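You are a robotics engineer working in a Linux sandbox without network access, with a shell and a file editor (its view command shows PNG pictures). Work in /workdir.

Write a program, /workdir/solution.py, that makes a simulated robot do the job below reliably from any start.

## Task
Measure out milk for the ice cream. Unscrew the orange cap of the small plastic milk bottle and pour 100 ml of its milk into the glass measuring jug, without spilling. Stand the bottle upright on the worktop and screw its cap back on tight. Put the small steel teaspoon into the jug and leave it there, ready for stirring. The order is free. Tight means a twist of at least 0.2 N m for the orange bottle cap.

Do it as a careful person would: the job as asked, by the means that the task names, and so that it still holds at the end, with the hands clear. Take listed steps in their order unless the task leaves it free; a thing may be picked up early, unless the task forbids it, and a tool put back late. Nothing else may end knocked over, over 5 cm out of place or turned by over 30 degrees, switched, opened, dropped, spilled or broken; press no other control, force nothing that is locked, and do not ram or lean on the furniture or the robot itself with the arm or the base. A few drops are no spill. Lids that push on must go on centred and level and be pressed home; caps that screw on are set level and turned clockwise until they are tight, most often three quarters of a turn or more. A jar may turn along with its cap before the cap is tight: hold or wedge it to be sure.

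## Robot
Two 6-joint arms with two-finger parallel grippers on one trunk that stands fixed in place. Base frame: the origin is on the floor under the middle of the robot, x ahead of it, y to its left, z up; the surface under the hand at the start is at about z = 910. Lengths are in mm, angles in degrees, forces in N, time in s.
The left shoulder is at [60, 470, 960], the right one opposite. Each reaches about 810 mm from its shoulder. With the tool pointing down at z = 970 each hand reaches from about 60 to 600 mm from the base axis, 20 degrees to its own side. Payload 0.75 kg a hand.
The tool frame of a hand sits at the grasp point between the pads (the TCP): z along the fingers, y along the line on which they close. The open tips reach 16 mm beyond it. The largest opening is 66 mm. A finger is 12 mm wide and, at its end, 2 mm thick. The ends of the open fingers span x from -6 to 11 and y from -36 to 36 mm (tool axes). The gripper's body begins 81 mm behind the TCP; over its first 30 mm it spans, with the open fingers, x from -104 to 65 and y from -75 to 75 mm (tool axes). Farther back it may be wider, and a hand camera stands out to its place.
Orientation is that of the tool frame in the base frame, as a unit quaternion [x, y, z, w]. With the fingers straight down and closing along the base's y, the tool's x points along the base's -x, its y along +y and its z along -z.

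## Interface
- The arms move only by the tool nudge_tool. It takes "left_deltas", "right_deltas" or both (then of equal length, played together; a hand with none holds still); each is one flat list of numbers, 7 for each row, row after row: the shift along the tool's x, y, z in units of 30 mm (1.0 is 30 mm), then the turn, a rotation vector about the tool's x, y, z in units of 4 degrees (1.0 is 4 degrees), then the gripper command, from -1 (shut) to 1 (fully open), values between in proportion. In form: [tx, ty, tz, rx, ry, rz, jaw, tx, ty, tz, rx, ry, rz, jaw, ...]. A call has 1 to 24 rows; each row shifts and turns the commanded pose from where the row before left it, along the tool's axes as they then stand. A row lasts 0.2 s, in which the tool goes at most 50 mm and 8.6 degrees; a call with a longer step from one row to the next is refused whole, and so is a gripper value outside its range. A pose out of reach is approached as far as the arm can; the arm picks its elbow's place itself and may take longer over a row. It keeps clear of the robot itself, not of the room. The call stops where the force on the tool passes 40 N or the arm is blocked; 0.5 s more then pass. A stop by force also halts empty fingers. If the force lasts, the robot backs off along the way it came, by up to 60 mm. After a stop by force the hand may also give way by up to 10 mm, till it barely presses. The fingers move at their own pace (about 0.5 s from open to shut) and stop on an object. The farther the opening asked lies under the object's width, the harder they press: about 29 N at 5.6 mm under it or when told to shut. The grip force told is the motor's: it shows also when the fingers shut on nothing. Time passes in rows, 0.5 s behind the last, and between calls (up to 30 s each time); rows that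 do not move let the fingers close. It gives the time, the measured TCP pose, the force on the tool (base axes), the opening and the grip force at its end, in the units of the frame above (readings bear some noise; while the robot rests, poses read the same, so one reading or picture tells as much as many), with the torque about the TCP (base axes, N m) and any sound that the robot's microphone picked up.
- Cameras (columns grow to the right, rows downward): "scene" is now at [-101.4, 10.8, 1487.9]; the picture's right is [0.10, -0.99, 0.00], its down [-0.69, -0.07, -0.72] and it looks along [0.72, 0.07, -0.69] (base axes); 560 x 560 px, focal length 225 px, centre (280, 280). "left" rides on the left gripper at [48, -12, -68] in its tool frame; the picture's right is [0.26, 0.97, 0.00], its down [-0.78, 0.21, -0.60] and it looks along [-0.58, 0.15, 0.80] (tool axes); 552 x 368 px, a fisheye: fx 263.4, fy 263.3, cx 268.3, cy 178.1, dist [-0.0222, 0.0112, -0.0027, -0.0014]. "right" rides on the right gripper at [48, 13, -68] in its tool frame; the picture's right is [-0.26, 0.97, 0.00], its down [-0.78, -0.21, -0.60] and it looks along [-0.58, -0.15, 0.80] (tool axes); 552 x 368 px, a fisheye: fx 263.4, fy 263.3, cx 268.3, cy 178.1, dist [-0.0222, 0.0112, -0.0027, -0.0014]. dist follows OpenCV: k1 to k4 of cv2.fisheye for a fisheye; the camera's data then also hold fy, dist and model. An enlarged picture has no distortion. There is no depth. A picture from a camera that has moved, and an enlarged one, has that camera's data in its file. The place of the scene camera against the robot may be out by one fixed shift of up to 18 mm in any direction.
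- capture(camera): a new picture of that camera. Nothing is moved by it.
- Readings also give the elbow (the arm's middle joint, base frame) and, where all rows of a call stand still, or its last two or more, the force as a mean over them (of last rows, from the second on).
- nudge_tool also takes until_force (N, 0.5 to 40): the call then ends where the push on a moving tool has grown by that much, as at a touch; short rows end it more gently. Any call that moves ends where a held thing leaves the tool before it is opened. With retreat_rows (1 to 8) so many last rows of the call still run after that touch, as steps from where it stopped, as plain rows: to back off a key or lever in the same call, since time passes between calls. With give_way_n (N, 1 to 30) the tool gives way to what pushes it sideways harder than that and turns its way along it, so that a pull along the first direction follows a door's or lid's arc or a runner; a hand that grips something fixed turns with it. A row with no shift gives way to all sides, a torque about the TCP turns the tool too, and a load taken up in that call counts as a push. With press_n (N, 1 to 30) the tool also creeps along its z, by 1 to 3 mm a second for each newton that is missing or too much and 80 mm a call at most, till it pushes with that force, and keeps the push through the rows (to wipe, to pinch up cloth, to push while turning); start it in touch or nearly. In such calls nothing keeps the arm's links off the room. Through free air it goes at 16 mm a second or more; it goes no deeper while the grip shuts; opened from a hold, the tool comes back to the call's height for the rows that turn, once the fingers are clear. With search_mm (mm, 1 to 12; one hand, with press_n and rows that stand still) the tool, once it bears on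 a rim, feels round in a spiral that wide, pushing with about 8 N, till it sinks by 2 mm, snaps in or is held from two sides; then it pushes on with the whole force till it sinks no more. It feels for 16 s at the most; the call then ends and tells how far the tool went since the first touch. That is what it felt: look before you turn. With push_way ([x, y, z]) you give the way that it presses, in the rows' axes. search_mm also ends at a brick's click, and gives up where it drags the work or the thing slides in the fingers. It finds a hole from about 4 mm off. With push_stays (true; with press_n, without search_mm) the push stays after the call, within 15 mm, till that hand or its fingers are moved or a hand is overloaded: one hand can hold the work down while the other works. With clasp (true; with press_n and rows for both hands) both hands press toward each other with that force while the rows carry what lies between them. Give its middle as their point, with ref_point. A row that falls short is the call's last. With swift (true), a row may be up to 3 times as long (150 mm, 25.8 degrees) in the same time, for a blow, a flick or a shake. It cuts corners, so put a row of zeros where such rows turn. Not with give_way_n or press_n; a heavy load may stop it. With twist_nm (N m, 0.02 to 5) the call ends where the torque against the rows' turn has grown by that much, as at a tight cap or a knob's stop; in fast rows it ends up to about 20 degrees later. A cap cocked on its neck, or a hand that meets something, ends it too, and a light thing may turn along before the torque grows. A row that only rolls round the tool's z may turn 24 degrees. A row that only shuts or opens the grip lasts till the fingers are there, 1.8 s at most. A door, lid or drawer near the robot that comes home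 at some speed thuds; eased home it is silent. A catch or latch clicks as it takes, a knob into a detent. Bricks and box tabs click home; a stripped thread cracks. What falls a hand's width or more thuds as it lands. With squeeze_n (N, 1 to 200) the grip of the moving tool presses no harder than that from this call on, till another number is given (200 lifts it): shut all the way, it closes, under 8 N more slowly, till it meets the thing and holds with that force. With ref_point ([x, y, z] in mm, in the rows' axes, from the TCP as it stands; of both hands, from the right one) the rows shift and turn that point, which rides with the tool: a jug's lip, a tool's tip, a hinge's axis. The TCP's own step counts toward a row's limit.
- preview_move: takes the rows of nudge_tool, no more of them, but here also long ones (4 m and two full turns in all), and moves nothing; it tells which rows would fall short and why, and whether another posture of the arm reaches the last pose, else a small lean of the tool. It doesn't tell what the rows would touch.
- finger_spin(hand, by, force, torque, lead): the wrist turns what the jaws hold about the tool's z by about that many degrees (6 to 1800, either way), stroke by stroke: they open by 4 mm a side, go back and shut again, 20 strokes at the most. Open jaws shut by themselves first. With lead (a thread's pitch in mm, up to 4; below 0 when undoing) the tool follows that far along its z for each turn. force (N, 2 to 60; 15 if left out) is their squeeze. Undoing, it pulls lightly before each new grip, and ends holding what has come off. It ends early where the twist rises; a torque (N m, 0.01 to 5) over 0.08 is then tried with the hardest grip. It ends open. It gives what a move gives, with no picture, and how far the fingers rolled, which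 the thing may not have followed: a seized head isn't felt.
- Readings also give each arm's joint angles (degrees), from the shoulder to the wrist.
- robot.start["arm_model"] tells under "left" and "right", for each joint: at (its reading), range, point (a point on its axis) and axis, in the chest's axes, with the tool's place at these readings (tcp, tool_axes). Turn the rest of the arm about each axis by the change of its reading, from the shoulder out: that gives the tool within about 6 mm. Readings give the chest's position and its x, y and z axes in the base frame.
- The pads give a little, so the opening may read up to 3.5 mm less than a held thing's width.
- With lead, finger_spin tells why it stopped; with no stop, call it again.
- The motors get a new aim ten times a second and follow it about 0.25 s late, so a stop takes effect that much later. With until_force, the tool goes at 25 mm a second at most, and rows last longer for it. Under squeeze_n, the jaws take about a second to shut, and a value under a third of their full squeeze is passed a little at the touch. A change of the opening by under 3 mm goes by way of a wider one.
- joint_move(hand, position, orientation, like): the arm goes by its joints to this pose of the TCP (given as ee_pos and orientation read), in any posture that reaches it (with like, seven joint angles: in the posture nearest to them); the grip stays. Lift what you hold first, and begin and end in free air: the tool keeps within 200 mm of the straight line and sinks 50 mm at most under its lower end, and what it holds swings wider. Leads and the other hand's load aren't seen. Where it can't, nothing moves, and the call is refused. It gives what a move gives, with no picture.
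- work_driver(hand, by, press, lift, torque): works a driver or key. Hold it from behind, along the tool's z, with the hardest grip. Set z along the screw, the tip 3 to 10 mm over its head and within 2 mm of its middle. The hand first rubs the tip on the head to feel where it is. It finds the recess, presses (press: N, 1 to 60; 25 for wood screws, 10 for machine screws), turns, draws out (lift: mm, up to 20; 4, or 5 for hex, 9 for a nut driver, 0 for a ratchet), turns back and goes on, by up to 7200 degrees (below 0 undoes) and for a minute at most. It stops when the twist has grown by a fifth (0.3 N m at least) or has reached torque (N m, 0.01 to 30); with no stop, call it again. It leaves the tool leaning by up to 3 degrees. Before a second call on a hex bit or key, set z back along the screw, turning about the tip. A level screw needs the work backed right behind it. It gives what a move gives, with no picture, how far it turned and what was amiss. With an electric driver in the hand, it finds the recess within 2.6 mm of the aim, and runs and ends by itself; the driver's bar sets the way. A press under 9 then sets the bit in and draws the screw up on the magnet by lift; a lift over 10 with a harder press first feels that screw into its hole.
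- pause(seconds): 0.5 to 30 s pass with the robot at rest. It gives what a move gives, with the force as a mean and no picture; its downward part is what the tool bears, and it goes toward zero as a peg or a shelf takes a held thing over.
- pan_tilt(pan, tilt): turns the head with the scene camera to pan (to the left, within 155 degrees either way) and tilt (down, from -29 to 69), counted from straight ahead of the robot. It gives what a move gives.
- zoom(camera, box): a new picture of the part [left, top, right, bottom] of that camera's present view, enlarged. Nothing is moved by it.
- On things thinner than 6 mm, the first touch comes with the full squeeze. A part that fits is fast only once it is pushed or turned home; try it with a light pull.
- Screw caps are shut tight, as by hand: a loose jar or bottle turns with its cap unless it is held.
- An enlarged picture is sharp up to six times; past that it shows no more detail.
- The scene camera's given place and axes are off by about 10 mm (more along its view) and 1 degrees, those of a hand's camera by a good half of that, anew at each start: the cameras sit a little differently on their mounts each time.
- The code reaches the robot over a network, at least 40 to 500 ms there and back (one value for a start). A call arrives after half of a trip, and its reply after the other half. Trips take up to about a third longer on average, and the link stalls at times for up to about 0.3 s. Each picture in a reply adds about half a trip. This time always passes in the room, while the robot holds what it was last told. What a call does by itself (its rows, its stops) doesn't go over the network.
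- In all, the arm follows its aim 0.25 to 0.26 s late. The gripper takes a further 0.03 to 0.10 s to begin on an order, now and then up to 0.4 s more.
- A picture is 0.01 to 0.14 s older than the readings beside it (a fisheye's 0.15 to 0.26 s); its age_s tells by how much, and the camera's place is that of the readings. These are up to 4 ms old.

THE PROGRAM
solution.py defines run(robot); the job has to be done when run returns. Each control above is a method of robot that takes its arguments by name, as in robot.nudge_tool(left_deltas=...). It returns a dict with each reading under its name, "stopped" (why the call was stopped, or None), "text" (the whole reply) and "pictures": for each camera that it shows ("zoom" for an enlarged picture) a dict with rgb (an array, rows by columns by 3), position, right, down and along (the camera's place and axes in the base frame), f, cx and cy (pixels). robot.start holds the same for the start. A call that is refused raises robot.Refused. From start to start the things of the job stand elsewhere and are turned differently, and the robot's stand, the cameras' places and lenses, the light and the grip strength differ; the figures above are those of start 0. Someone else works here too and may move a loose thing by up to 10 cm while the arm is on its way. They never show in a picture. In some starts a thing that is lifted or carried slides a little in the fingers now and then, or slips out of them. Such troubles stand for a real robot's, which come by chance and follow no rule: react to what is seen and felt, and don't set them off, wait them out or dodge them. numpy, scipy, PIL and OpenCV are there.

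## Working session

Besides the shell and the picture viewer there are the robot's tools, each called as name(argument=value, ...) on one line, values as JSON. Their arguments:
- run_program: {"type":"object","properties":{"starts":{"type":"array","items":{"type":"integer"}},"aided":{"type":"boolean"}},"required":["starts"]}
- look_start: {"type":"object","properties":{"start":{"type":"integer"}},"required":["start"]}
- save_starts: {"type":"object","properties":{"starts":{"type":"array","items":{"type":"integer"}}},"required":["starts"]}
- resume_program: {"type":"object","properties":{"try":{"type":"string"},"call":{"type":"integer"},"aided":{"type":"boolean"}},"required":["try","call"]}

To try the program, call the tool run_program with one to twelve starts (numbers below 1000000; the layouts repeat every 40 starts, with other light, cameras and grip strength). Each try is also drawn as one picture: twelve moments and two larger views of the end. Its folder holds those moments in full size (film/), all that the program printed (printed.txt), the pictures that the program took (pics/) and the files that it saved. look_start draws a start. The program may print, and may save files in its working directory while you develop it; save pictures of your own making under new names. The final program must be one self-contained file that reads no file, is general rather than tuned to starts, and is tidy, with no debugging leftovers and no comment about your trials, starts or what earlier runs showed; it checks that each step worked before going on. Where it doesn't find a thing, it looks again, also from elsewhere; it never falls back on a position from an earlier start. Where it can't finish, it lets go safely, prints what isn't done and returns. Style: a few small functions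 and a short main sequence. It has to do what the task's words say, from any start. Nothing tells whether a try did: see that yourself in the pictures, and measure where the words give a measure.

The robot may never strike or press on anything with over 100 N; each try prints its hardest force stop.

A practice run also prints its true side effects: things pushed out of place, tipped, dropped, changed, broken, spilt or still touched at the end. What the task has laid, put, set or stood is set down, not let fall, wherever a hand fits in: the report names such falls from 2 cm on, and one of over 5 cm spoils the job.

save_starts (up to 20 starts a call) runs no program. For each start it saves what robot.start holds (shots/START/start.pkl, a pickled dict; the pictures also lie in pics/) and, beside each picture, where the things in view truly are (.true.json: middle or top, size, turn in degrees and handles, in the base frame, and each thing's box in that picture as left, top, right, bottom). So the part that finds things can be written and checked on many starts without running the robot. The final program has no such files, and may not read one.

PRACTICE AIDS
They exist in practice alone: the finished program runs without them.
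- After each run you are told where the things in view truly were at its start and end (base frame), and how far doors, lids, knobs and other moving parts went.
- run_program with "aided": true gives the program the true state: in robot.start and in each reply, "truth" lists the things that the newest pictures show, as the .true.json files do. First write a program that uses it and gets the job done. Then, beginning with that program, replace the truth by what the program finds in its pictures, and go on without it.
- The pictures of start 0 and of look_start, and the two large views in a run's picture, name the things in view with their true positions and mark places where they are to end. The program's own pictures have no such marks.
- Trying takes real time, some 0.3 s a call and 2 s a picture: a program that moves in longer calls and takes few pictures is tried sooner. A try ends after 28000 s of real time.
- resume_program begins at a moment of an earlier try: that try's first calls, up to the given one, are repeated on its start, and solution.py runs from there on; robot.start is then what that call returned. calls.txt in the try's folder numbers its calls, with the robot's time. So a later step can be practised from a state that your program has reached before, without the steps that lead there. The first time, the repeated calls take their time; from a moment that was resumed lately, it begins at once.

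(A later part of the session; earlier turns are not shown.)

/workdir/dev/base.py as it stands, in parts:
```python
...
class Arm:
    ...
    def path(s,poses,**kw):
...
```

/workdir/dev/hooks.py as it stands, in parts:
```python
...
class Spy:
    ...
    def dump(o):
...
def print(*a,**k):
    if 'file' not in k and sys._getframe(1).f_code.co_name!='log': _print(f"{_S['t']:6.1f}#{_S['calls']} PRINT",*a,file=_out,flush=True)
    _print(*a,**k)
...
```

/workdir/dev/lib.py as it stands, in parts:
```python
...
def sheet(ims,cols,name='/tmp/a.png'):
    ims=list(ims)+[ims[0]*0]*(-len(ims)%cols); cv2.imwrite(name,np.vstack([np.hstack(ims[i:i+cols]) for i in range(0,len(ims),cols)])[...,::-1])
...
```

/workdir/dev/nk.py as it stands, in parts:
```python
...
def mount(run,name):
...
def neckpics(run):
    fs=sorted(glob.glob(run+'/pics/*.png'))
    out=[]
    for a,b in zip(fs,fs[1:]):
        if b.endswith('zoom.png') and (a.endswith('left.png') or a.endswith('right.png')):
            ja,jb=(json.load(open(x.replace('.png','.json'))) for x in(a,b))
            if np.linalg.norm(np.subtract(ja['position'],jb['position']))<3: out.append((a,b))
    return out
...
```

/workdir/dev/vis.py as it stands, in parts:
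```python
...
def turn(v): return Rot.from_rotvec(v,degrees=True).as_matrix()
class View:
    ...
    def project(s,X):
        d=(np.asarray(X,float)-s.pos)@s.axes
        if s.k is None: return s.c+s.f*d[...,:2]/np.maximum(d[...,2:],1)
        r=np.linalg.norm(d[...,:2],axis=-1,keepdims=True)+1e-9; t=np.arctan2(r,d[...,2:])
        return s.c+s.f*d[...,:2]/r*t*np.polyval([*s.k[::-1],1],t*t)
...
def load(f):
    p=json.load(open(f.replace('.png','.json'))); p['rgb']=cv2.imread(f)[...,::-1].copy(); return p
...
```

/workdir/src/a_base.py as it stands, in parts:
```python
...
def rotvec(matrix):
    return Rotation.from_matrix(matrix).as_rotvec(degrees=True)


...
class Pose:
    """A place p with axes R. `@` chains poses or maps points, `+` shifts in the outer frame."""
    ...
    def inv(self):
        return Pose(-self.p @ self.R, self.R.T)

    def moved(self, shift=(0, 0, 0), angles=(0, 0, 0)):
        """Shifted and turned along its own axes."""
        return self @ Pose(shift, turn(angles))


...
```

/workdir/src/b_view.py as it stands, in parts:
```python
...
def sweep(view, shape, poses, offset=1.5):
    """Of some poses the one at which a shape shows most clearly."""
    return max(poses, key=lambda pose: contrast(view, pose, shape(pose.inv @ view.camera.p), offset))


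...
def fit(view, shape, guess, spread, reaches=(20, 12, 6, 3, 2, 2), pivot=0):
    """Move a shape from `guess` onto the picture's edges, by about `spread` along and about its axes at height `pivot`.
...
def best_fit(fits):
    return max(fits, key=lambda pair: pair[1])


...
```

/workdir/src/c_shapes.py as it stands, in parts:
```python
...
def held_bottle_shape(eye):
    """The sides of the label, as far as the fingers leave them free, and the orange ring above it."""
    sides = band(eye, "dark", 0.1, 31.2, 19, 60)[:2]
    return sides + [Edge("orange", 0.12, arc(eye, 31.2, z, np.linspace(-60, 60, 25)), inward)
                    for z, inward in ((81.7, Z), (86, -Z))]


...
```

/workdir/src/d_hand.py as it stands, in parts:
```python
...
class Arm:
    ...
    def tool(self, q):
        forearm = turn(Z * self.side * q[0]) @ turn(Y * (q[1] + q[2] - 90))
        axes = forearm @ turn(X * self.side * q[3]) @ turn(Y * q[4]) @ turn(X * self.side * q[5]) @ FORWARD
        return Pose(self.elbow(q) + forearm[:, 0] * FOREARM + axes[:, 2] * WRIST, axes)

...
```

View /tmp/m2.png

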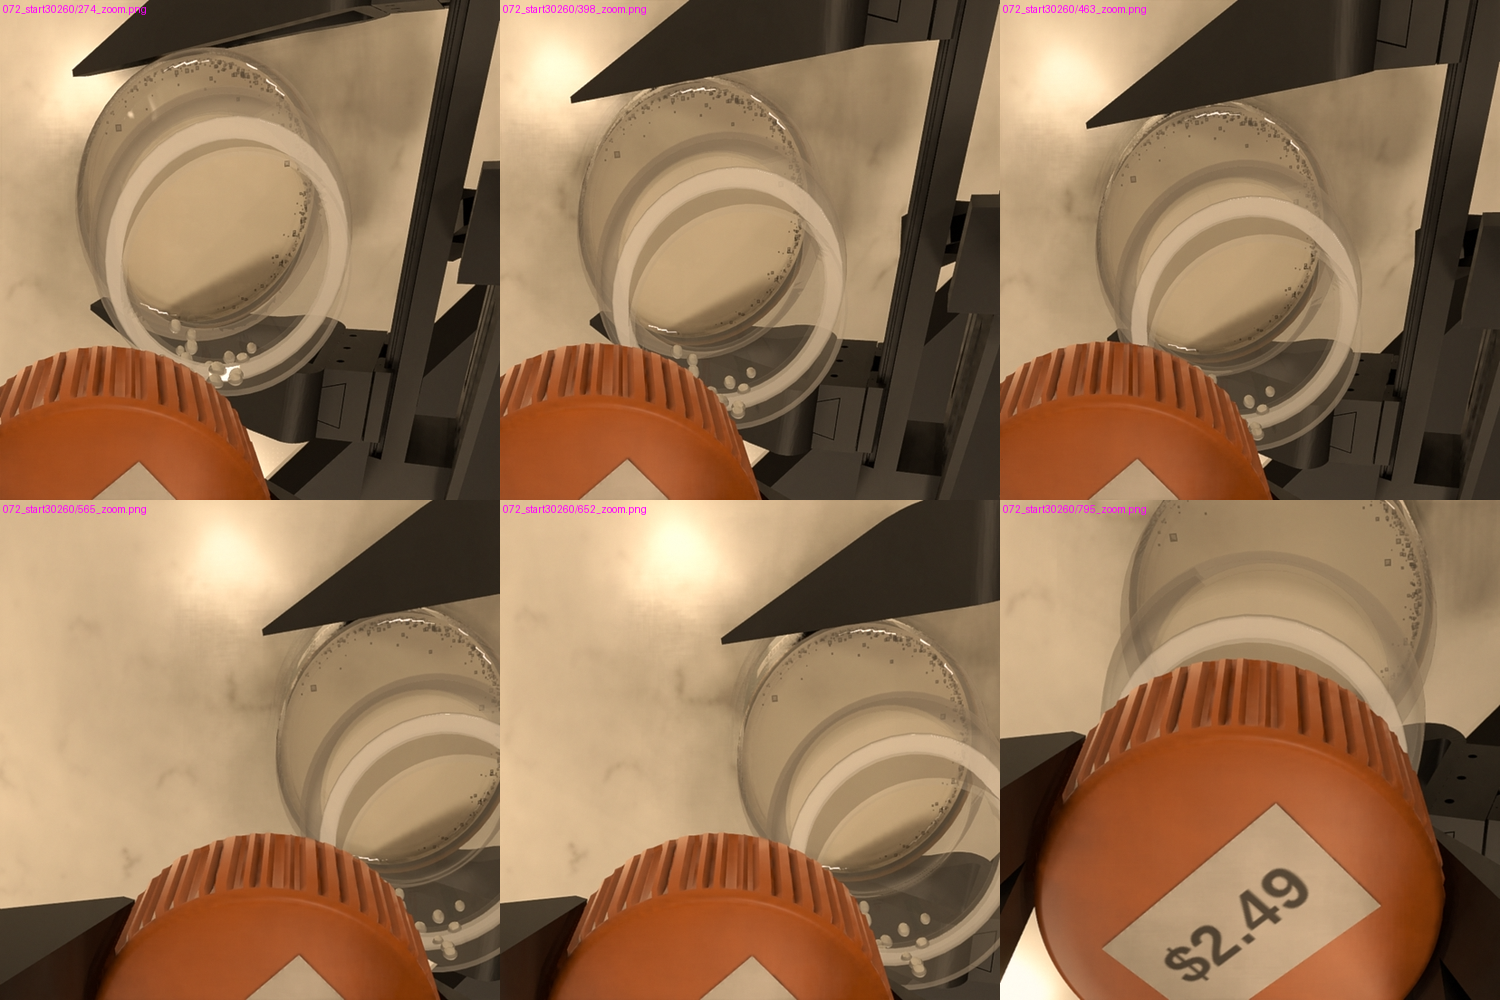

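```bash
cd /workdir; cat > dev/seat.py <<'E'
import sys; sys.path.insert(0,'dev')
from nk import *
FORWARD=turn(Y*90); SG=Pose(Z*68,turn(Y*12)@FORWARD)
ims=[]
for run in sorted(glob.glob('runs/07[12]_*')):
    a=neckpics(run); a=[x for x in a if int(os.path.basename(x[0])[:3])>200]
    helper='left' if a[0][0].endswith('left.png') else 'right'; name='left' if helper=='right' else 'right'
    given,m=mount(run,name)
    fs=[f for f in sorted(glob.glob(f'{run}/pics/*_{name}.png')) if f<a[0][0]][-2:]
    out=[]
    for f in fs:
        v=View(load(f),m)
        best=best_fit(fit(v,held_bottle_shape,sweep(v,held_bottle_shape,[SG.inv.moved([x,0,z]) for z in range(-40,10,2)],3),(3,1,4,.5,3,.01),pivot=68) for x in(0,-12))
        s=best[0].inv; out.append(f"{s.p.round(1)} pitch {rotvec(s.R@SG.R.T)[1]:5.1f} sh {best[1]:.2f}")
    print(run[5:],name[0],len(a),' | '.join(out))
E
python3 dev/seat.py
```

```text
071_start20000 l 2 [ 2.5 -0.  67. ] pitch   0.3 sh 0.87 | [ 2.7 -0.1 66.9] pitch  -0.4 sh 0.72
071_start20042 l 3 [ 3.2 -0.3 67.3] pitch   0.0 sh 0.71 | [ 3.1 -0.2 67.5] pitch  -0.2 sh 0.77
071_start20085 l 5 [ 3.8 -0.1 65.6] pitch  -0.2 sh 0.76 | [ 4.  -0.1 66. ] pitch  -0.9 sh 0.87
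071_start20128 l 3 [ 3.6 -0.  69.2] pitch   0.6 sh 0.91 | [ 3.6  0.  70.1] pitch  -0.4 sh 0.87
071_start20171 l 2 [ 6.4 -0.6 68.3] pitch  -0.0 sh 0.82 | [ 5.  -0.4 68.8] pitch  -1.1 sh 0.79
071_start20214 l 4 [ 8.8  0.2 67.4] pitch   1.9 sh 0.81 | [ 1.6 -0.  73.1] pitch  -0.4 sh 0.93
071_start20257 l 5 [ 8.6 -0.5 73.8] pitch   0.0 sh 0.97 | [-1.  -0.5 72.2] pitch  -0.8 sh 0.82
071_start20299 l 3 [ 6.3 -0.4 72.1] pitch   0.6 sh 0.94 | [-0.2 -0.4 73.9] pitch  -1.0 sh 0.91
071_start20343 r 3 [ 4.5 -0.  68.6] pitch   0.6 sh 0.56 | [ 4.3 -0.1 67.8] pitch   0.6 sh 0.63
071_start20386 r 6 [ 4.2 -0.1 66.9] pitch  -7.0 sh 0.54 | [ 3.9 -0.1 65.8] pitch  -6.5 sh 0.50
071_start20431 l 3 [ 5.1 -0.  71.1] pitch  -0.1 sh 0.92 | [ 5.3 -0.  70.8] pitch  -0.4 sh 0.88
071_start20475 r 3 [ 3.4  0.1 68.8] pitch   0.4 sh 0.57 | [ 2.6  0.  69.2] pitch  -1.1 sh 0.59
072_start30001 r 5 [ 3.6 -0.1 68.4] pitch   0.2 sh 0.80 | [ 3.2 -0.1 68.2] pitch  -0.6 sh 0.84
072_start30044 l 3 [ 5.5  0.  68.7] pitch   1.6 sh 0.93 | [ 5.3 -0.2 71. ] pitch   0.0 sh 0.94
072_start30090 l 2 [ 3.8 -0.  67. ] pitch   0.5 sh 0.71 | [ 4.2  0.1 67.5] pitch   0.0 sh 0.75
072_start30133 l 4 [ 3.1 -0.2 65.6] pitch   1.1 sh 0.71 | [ 3.2 -0.1 65.8] pitch   0.7 sh 0.79
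072_start30176 l 2 [ 3.3 -0.3 64.6] pitch  -0.8 sh 0.80 | [ 3.5 -0.3 63.1] pitch  -1.5 sh 0.77
072_start30218 l 2 [ 5.5  0.1 66.6] pitch   1.0 sh 0.80 | [-0.1  0.2 72.9] pitch  -1.0 sh 0.87
072_start30260 r 100 [ 7.6 -0.3 70.3] pitch   2.2 sh 0.84 | [16.3 -0.4 71.9] pitch   8.8 sh 0.82
072_start30302 l 4 [ 2.3 -0.5 67.6] pitch  -0.8 sh 0.74 | [ 1.1 -0.2 67.3] pitch  -1.3 sh 0.79
072_start30344 l 2 [10.6  0.3 74.5] pitch   2.8 sh 0.93 | [ 0.1  0.4 69.5] pitch  -0.3 sh 0.84
072_start30389 l 3 [ 9.3  0.3 70.8] pitch   3.1 sh 0.97 | [ 0.1  0.1 69.4] pitch  -0.5 sh 0.84
072_start30433 l 3 [ 3.8 -0.2 67.3] pitch   0.2 sh 0.86 | [ 3.7 -0.2 67.6] pitch  -0.1 sh 0.87
072_start30478 l 4 [ 6.   0.2 68.3] pitch  -0.9 sh 0.58 | [ 5.2  0.2 68.6] pitch  -0.9 sh 0.71
```

```bash
cd /workdir && cat > dev/seat2.py <<'E'
import sys; sys.path.insert(0,'dev')
from nk import *
FORWARD=turn(Y*90); SG=Pose(Z*68,turn(Y*12)@FORWARD)
ims=[]
for run,name,lo,hi in (('runs/072_start30260','right',195,270),('runs/071_start20386','right',200,330)):
    given,m=mount(run,name); seat=SG.inv
    for f in sorted(glob.glob(f'{run}/pics/*_{name}.png')):
        if not lo<int(os.path.basename(f)[:3])<hi: continue
        p=load(f); tool=View(p).camera@given.inv; v=View(p,m)
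        b,sh=fit(v,held_bottle_shape,sweep(v,held_bottle_shape,[seat.moved(Z*z) for z in range(-75,10)],3),(3,1,4,.5,3,.01),pivot=68)
        if sh>.4: seat=b
        s=b.inv; print(f[5:],tool.p.round(),'read pitch',round(-np.degrees(np.arcsin(tool.R[2,2])),1),s.p.round(1),rotvec(s.R@SG.R.T).round(1),round(sh,2))
        im=cv2.resize(v.rgb,None,fx=2,fy=2)
        for e in held_bottle_shape(b.inv@v.camera.p):
            for u in v.project(b@e.points)*2: cv2.circle(im,tuple(np.clip(u,-9999,9999).astype(int)),3,(255,0,255),-1)
        cv2.putText(im,f[-28:],(10,40),0,1.2,(255,255,0),2); ims.append(cv2.resize(im,(400,267),interpolation=cv2.INTER_AREA))
sheet(ims[-24:],4)
E
python3 dev/seat2.py
```

```text
072_start30260/pics/201_right.png [ 611. -124. 1081.] read pitch 3.9 [ 3.5  1.  64. ] [0.3 8.2 0. ] 0.62
072_start30260/pics/208_right.png [ 612. -123. 1080.] read pitch 3.9 [ 4.   0.9 64.3] [0.8 8.4 0. ] 0.61
072_start30260/pics/215_right.png [ 612. -124. 1079.] read pitch 4.2 [ 6.7  0.  68.3] [1.4 4.6 0.1] 0.85
072_start30260/pics/222_right.png [ 612. -123. 1078.] read pitch 4.0 [ 6.7  0.  68.3] [1.5 4.7 0.1] 0.86
072_start30260/pics/229_right.png [ 611. -123. 1077.] read pitch 3.8 [ 6.7  0.  68.2] [1.5 4.8 0.1] 0.83
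072_start30260/pics/236_right.png [ 612. -123. 1078.] read pitch 4.0 [ 6.7  0.  68.3] [1.3 4.7 0.1] 0.85
072_start30260/pics/242_right.png [ 612. -122. 1078.] read pitch 3.8 [ 6.7  0.  68.3] [1.3 4.7 0.1] 0.86
072_start30260/pics/249_right.png [ 612. -123. 1077.] read pitch 4.1 [ 6.5 -0.1 68.3] [1.6 4.  0.1] 0.77
072_start30260/pics/259_right.png [ 351.  152. 1114.] read pitch 22.0 [ 7.5 -0.3 70.2] [0.5 2.4 0.1] 0.84
072_start30260/pics/269_right.png [354. 153. 986.] read pitch 20.6 [13.9  0.3 66.7] [ 0.  13.7  0. ] 0.55
071_start20386/pics/201_right.png [ 320.  140. 1021.] read pitch 7.7 [ 2.7  0.7 91.5] [0.7 5.2 0. ] 0.8
071_start20386/pics/213_right.png [313. 139. 989.] read pitch 6.9 [ 5.3 -0.7 87.1] [0.9 4.8 0. ] 0.4
071_start20386/pics/215_right.png [ 312.  139. 1013.] read pitch 7.3 [ 5.2 -0.8 87.3] [1.  4.6 0. ] 0.37
071_start20386/pics/217_right.png [ 319.  132. 1129.] read pitch 7.2 [ 5.4 -0.8 87.5] [1.  4.5 0. ] 0.38
071_start20386/pics/225_right.png [ 617. -153. 1100.] read pitch -2.6 [ 5.9 -0.5 86.4] [ 0.8  6.7 -0. ] 0.37
071_start20386/pics/232_right.png [ 617. -152. 1098.] read pitch -2.2 [ 4.4 -0.1 86.9] [ 0.4  4.5 -0. ] 0.33
071_start20386/pics/239_right.png [ 617. -152. 1095.] read pitch -2.1 [ 4.5 -1.  84.9] [1.3 7.5 0. ] 0.39
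071_start20386/pics/246_right.png [ 617. -151. 1094.] read pitch -2.2 [ 3.   0.1 98. ] [ 0.6 -0.7  0. ] 0.37
071_start20386/pics/252_right.png [ 618. -151. 1094.] read pitch -1.8 [ 3.9 -0.3 98.2] [ 0.6 -0.3  0. ] 0.39
071_start20386/pics/259_right.png [ 618. -150. 1093.] read pitch -2.3 [ 3.1  0.3 97.7] [ 0.6 -0.3  0. ] 0.41
071_start20386/pics/266_right.png [ 618. -151. 1092.] read pitch -2.2 [ 4.1 -0.3 98.5] [ 0.8 -0.6  0. ] 0.35
071_start20386/pics/272_right.png [ 618. -151. 1091.] read pitch -1.8 [ 3.7 -0.2 97.7] [0.9 0.1 0. ] 0.32
071_start20386/pics/279_right.png [ 618. -150. 1094.] read pitch -2.2 [ 4.3 -0.6 98.4] [ 1.  -0.4  0. ] 0.33
071_start20386/pics/289_right.png [ 368.  164. 1118.] read pitch 6.8 [  3.9  -0.  100.7] [ 0.2 -6.9  0.1] 0.4
071_start20386/pics/300_right.png [352. 175. 987.] read pitch -0.7 [ 3.3 -0.  99.3] [-0.2 -7.1  0.1] 0.4
```

View /tmp/a.png

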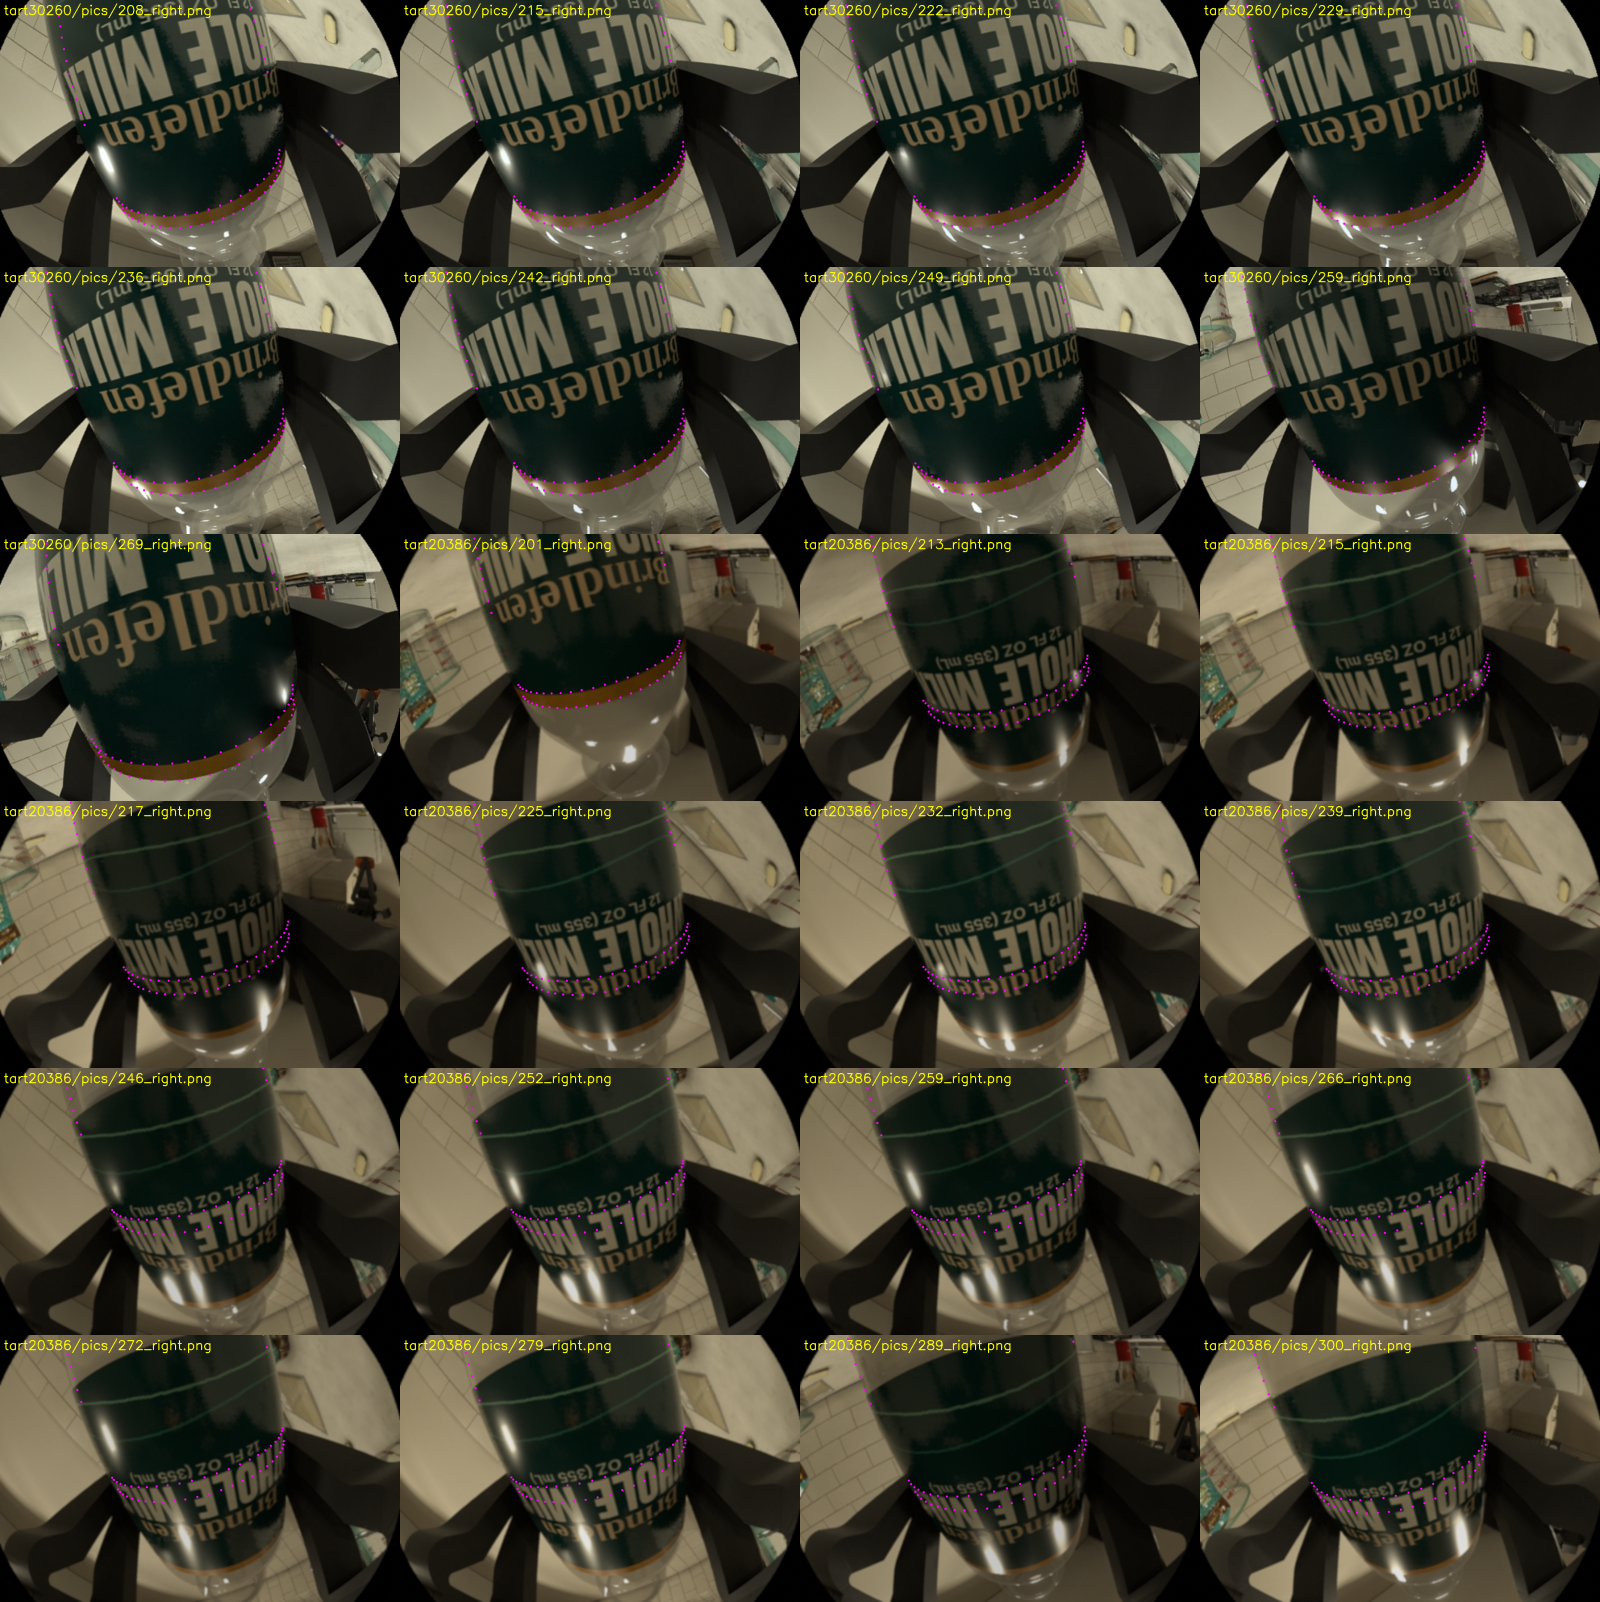

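```bash
cd /workdir && nproc && cat > dev/seat3.py <<'E'
import sys; sys.path.insert(0,'dev')
from nk import *
from multiprocessing import Pool
FORWARD=turn(Y*90); SG=Pose(Z*68,turn(Y*12)@FORWARD)
def old(v):
    return fit(v,held_bottle_shape,sweep(v,held_bottle_shape,[SG.inv.moved(Z*z) for z in range(-75,10)],3),(3,1,4,.5,3,.01),pivot=68)
def new(v):
    guesses=(sweep(v,held_bottle_shape,[SG.inv.moved([-d,0,z]) for z in range(-75,15)],3) for d in (-3,3,9,15))
    return best_fit(fit(v,held_bottle_shape,g,(3,1,4,.5,2,.01),(12,6,3,2,2),pivot=68) for g in guesses)
def job(run):
    out=[]
    for name in('left','right'):
        given,m=mount(run,name)
        for f in sorted(glob.glob(f'{run}/pics/*_{name}.png')):
            p=load(f); tool=View(p).camera@given.inv
            if abs(tool.R[2,2])>.45 or np.median(p['rgb'][200:250,200:340,0])>45: continue
            v=View(p,m); r=[]
            for g in(old,new):
                b,sh=g(v); s=b.inv; r+=[s.p[0],s.p[2],rotvec(s.R@SG.R.T)[1],sh]
            out.append((f,r))
    return out
if __name__=='__main__':
    with Pool(os.cpu_count()) as P: res=sum(P.map(job,sorted(glob.glob('runs/07[12]_*'))),[])
    pickle.dump(res,open('/tmp/seat.pkl','wb'))
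    A=np.array([r for f,r in res]); print(len(A))
    for k in(0,4): print('pitch',np.percentile(A[:,k+2],[0,2,10,50,90,98,100]),'share',np.percentile(A[:,k+3],[0,2,10,50]))
    for f,r in res:
        if abs(r[2]-r[6])>2 or abs(r[1]-r[5])>3 or r[7]<.5 or abs(r[6])>4: print(f[9:],np.round(r,1))
E
time OMP_NUM_THREADS=1 timeout 500 python3 dev/seat3.py
```

```text
2
342
pitch [-7.08 -0.97 -0.39  0.57  1.63  8.23  8.87] share [0.02 0.48 0.69 0.8 ]
pitch [-6.83 -0.84 -0.24  0.62  1.68  2.68  8.78] share [0.09 0.65 0.73 0.81]
start20171/pics/269_left.png [ 5.  68.8 -1.1  0.8  2.9 65.4  2.   0.8]
start20171/pics/096_right.png [ 6.8 65.9  3.7  0.8  8.4 68.4  1.4  0.9]
start20214/pics/183_left.png [ 5.5 85.3 -1.   0.3  6.8 66.9  0.3  0.7]
start20214/pics/217_left.png [ 6.4 85.6 -0.   0.3  6.1 65.7  0.9  0.8]
start20214/pics/224_left.png [ 6.2 85.4 -0.2  0.4  7.  67.   0.7  0.7]
start20214/pics/236_left.png [ 8.8 86.5  1.6  0.3  8.8 67.4  1.8  0.8]
start20257/pics/173_left.png [ 4.2 68.5 -0.1  0.7  1.5 64.7  3.8  0.8]
start20257/pics/195_left.png [ 3.5 65.9  7.   0.7  8.2 73.   0.8  0.9]
start20257/pics/248_left.png [ 6.4 69.7  4.2  0.8  8.5 73.8  0.   1. ]
start20386/pics/289_right.png [ 4.1 66.8 -7.1  0.5  4.3 67.1 -6.8  0.6]
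start30001/pics/082_left.png [  0.2 115.2   0.3   0.    2.6 124.4  -0.3   0.1]
start30044/pics/307_left.png [ 1.8 63.8  5.7  0.7  5.5 68.6  1.5  0.9]
start30260/pics/098_right.png [ 7.3 95.1  1.3  0.3  7.  66.7  0.9  0.7]
start30260/pics/181_right.png [-2.4 57.7  8.8  0.6  4.9 67.1  0.4  0.7]
start30260/pics/186_right.png [ 3.8 64.5  7.3  0.6  7.8 70.8  2.1  0.9]
start30260/pics/194_right.png [ 3.6 64.   8.5  0.7  7.6 70.2  2.7  1. ]
start30260/pics/201_right.png [ 3.5 64.   8.2  0.6  7.8 70.6  2.4  0.9]
start30260/pics/208_right.png [ 3.9 64.4  8.   0.6  7.6 70.2  2.7  1. ]
start30260/pics/215_right.png [ 4.  64.4  8.2  0.7  7.7 70.3  2.6  0.9]
start30260/pics/222_right.png [ 4.  64.4  8.3  0.6  7.7 70.2  2.7  0.9]
start30260/pics/229_right.png [ 4.  64.4  8.4  0.6  7.7 70.3  2.7  0.9]
start30260/pics/236_right.png [ 3.7 64.   8.9  0.6  7.7 70.3  2.6  0.9]
start30260/pics/242_right.png [ 3.7 63.9  8.9  0.6  7.7 70.3  2.6  0.9]
start30260/pics/249_right.png [ 3.8 64.4  7.9  0.5  7.6 70.2  2.5  0.9]
start30260/pics/259_right.png [ 5.3 66.3  6.7  0.7  7.6 70.3  2.2  0.8]
start30260/pics/269_right.png [ 0.4 97.4  0.4  0.2 16.3 71.9  8.8  0.8]
real	1m13.397s
user	2m18.185s
sys	0m1.713s
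```

```bash
cd /workdir; cat > /tmp/o.py <<'E'
import sys; sys.path.insert(0,'dev')
from seat3 import *
ims=[]
res=pickle.load(open('/tmp/seat.pkl','rb'))
low=[f for f,r in sorted(res,key=lambda x:x[1][7])][:8]
for f in low+['runs/071_start20386/pics/300_right.png']:
    run=os.path.dirname(os.path.dirname(f)); name=f.split('_')[-1][:-4]
    v=View(load(f),mount(run,name)[1]); t=time.time(); b,sh=new(v); s=b.inv; print(f,s.p,rotvec(s.R@SG.R.T),sh,time.time()-t)
    im=cv2.resize(v.rgb,None,fx=2,fy=2)
    for e in held_bottle_shape(b.inv@v.camera.p):
        for u in v.project(b@e.points)*2: cv2.circle(im,tuple(np.clip(u,-9999,9999).astype(int)),3,(255,0,255),-1)
    cv2.putText(im,f[-28:],(10,40),0,1.2,(255,255,0),2); ims.append(cv2.resize(im,(500,333),interpolation=cv2.INTER_AREA))
sheet(ims,3)
E
python3 /tmp/o.py
```

```text
runs/072_start30001/pics/082_left.png [  2.63   0.35 124.39] [-0.15 -0.25  0.  ] 0.08928571428571429 0.2421586513519287
runs/071_start20343/pics/094_right.png [ 4.64  0.06 65.96] [-0.22  0.32 -0.  ] 0.5285714285714286 0.23753142356872559
runs/071_start20386/pics/135_right.png [ 4.35 -0.02 66.41] [-0.05  0.17  0.  ] 0.5285714285714286 0.23792314529418945
runs/071_start20386/pics/289_right.png [ 4.27 -0.12 67.08] [ 0.21 -6.83 -0.  ] 0.5571428571428572 0.23730158805847168
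runs/071_start20386/pics/130_right.png [ 4.18  0.04 66.1 ] [0.19 0.45 0.  ] 0.6428571428571429 0.24152374267578125
runs/072_start30044/pics/165_right.png [ 2.83  0.06 67.84] [-0.38  0.69  0.  ] 0.6515151515151515 0.23613190650939941
runs/072_start30260/pics/098_right.png [ 7.02 -0.29 66.74] [-0.53  0.86  0.  ] 0.6515151515151515 0.2406907081604004
runs/072_start30260/pics/181_right.png [ 4.92 -0.07 67.11] [-0.1   0.37 -0.  ] 0.6515151515151515 0.2467942237854004
runs/071_start20386/pics/300_right.png [ 3.9  -0.15 65.89] [-0.29 -6.28 -0.  ] 0.5 0.24953913688659668
```

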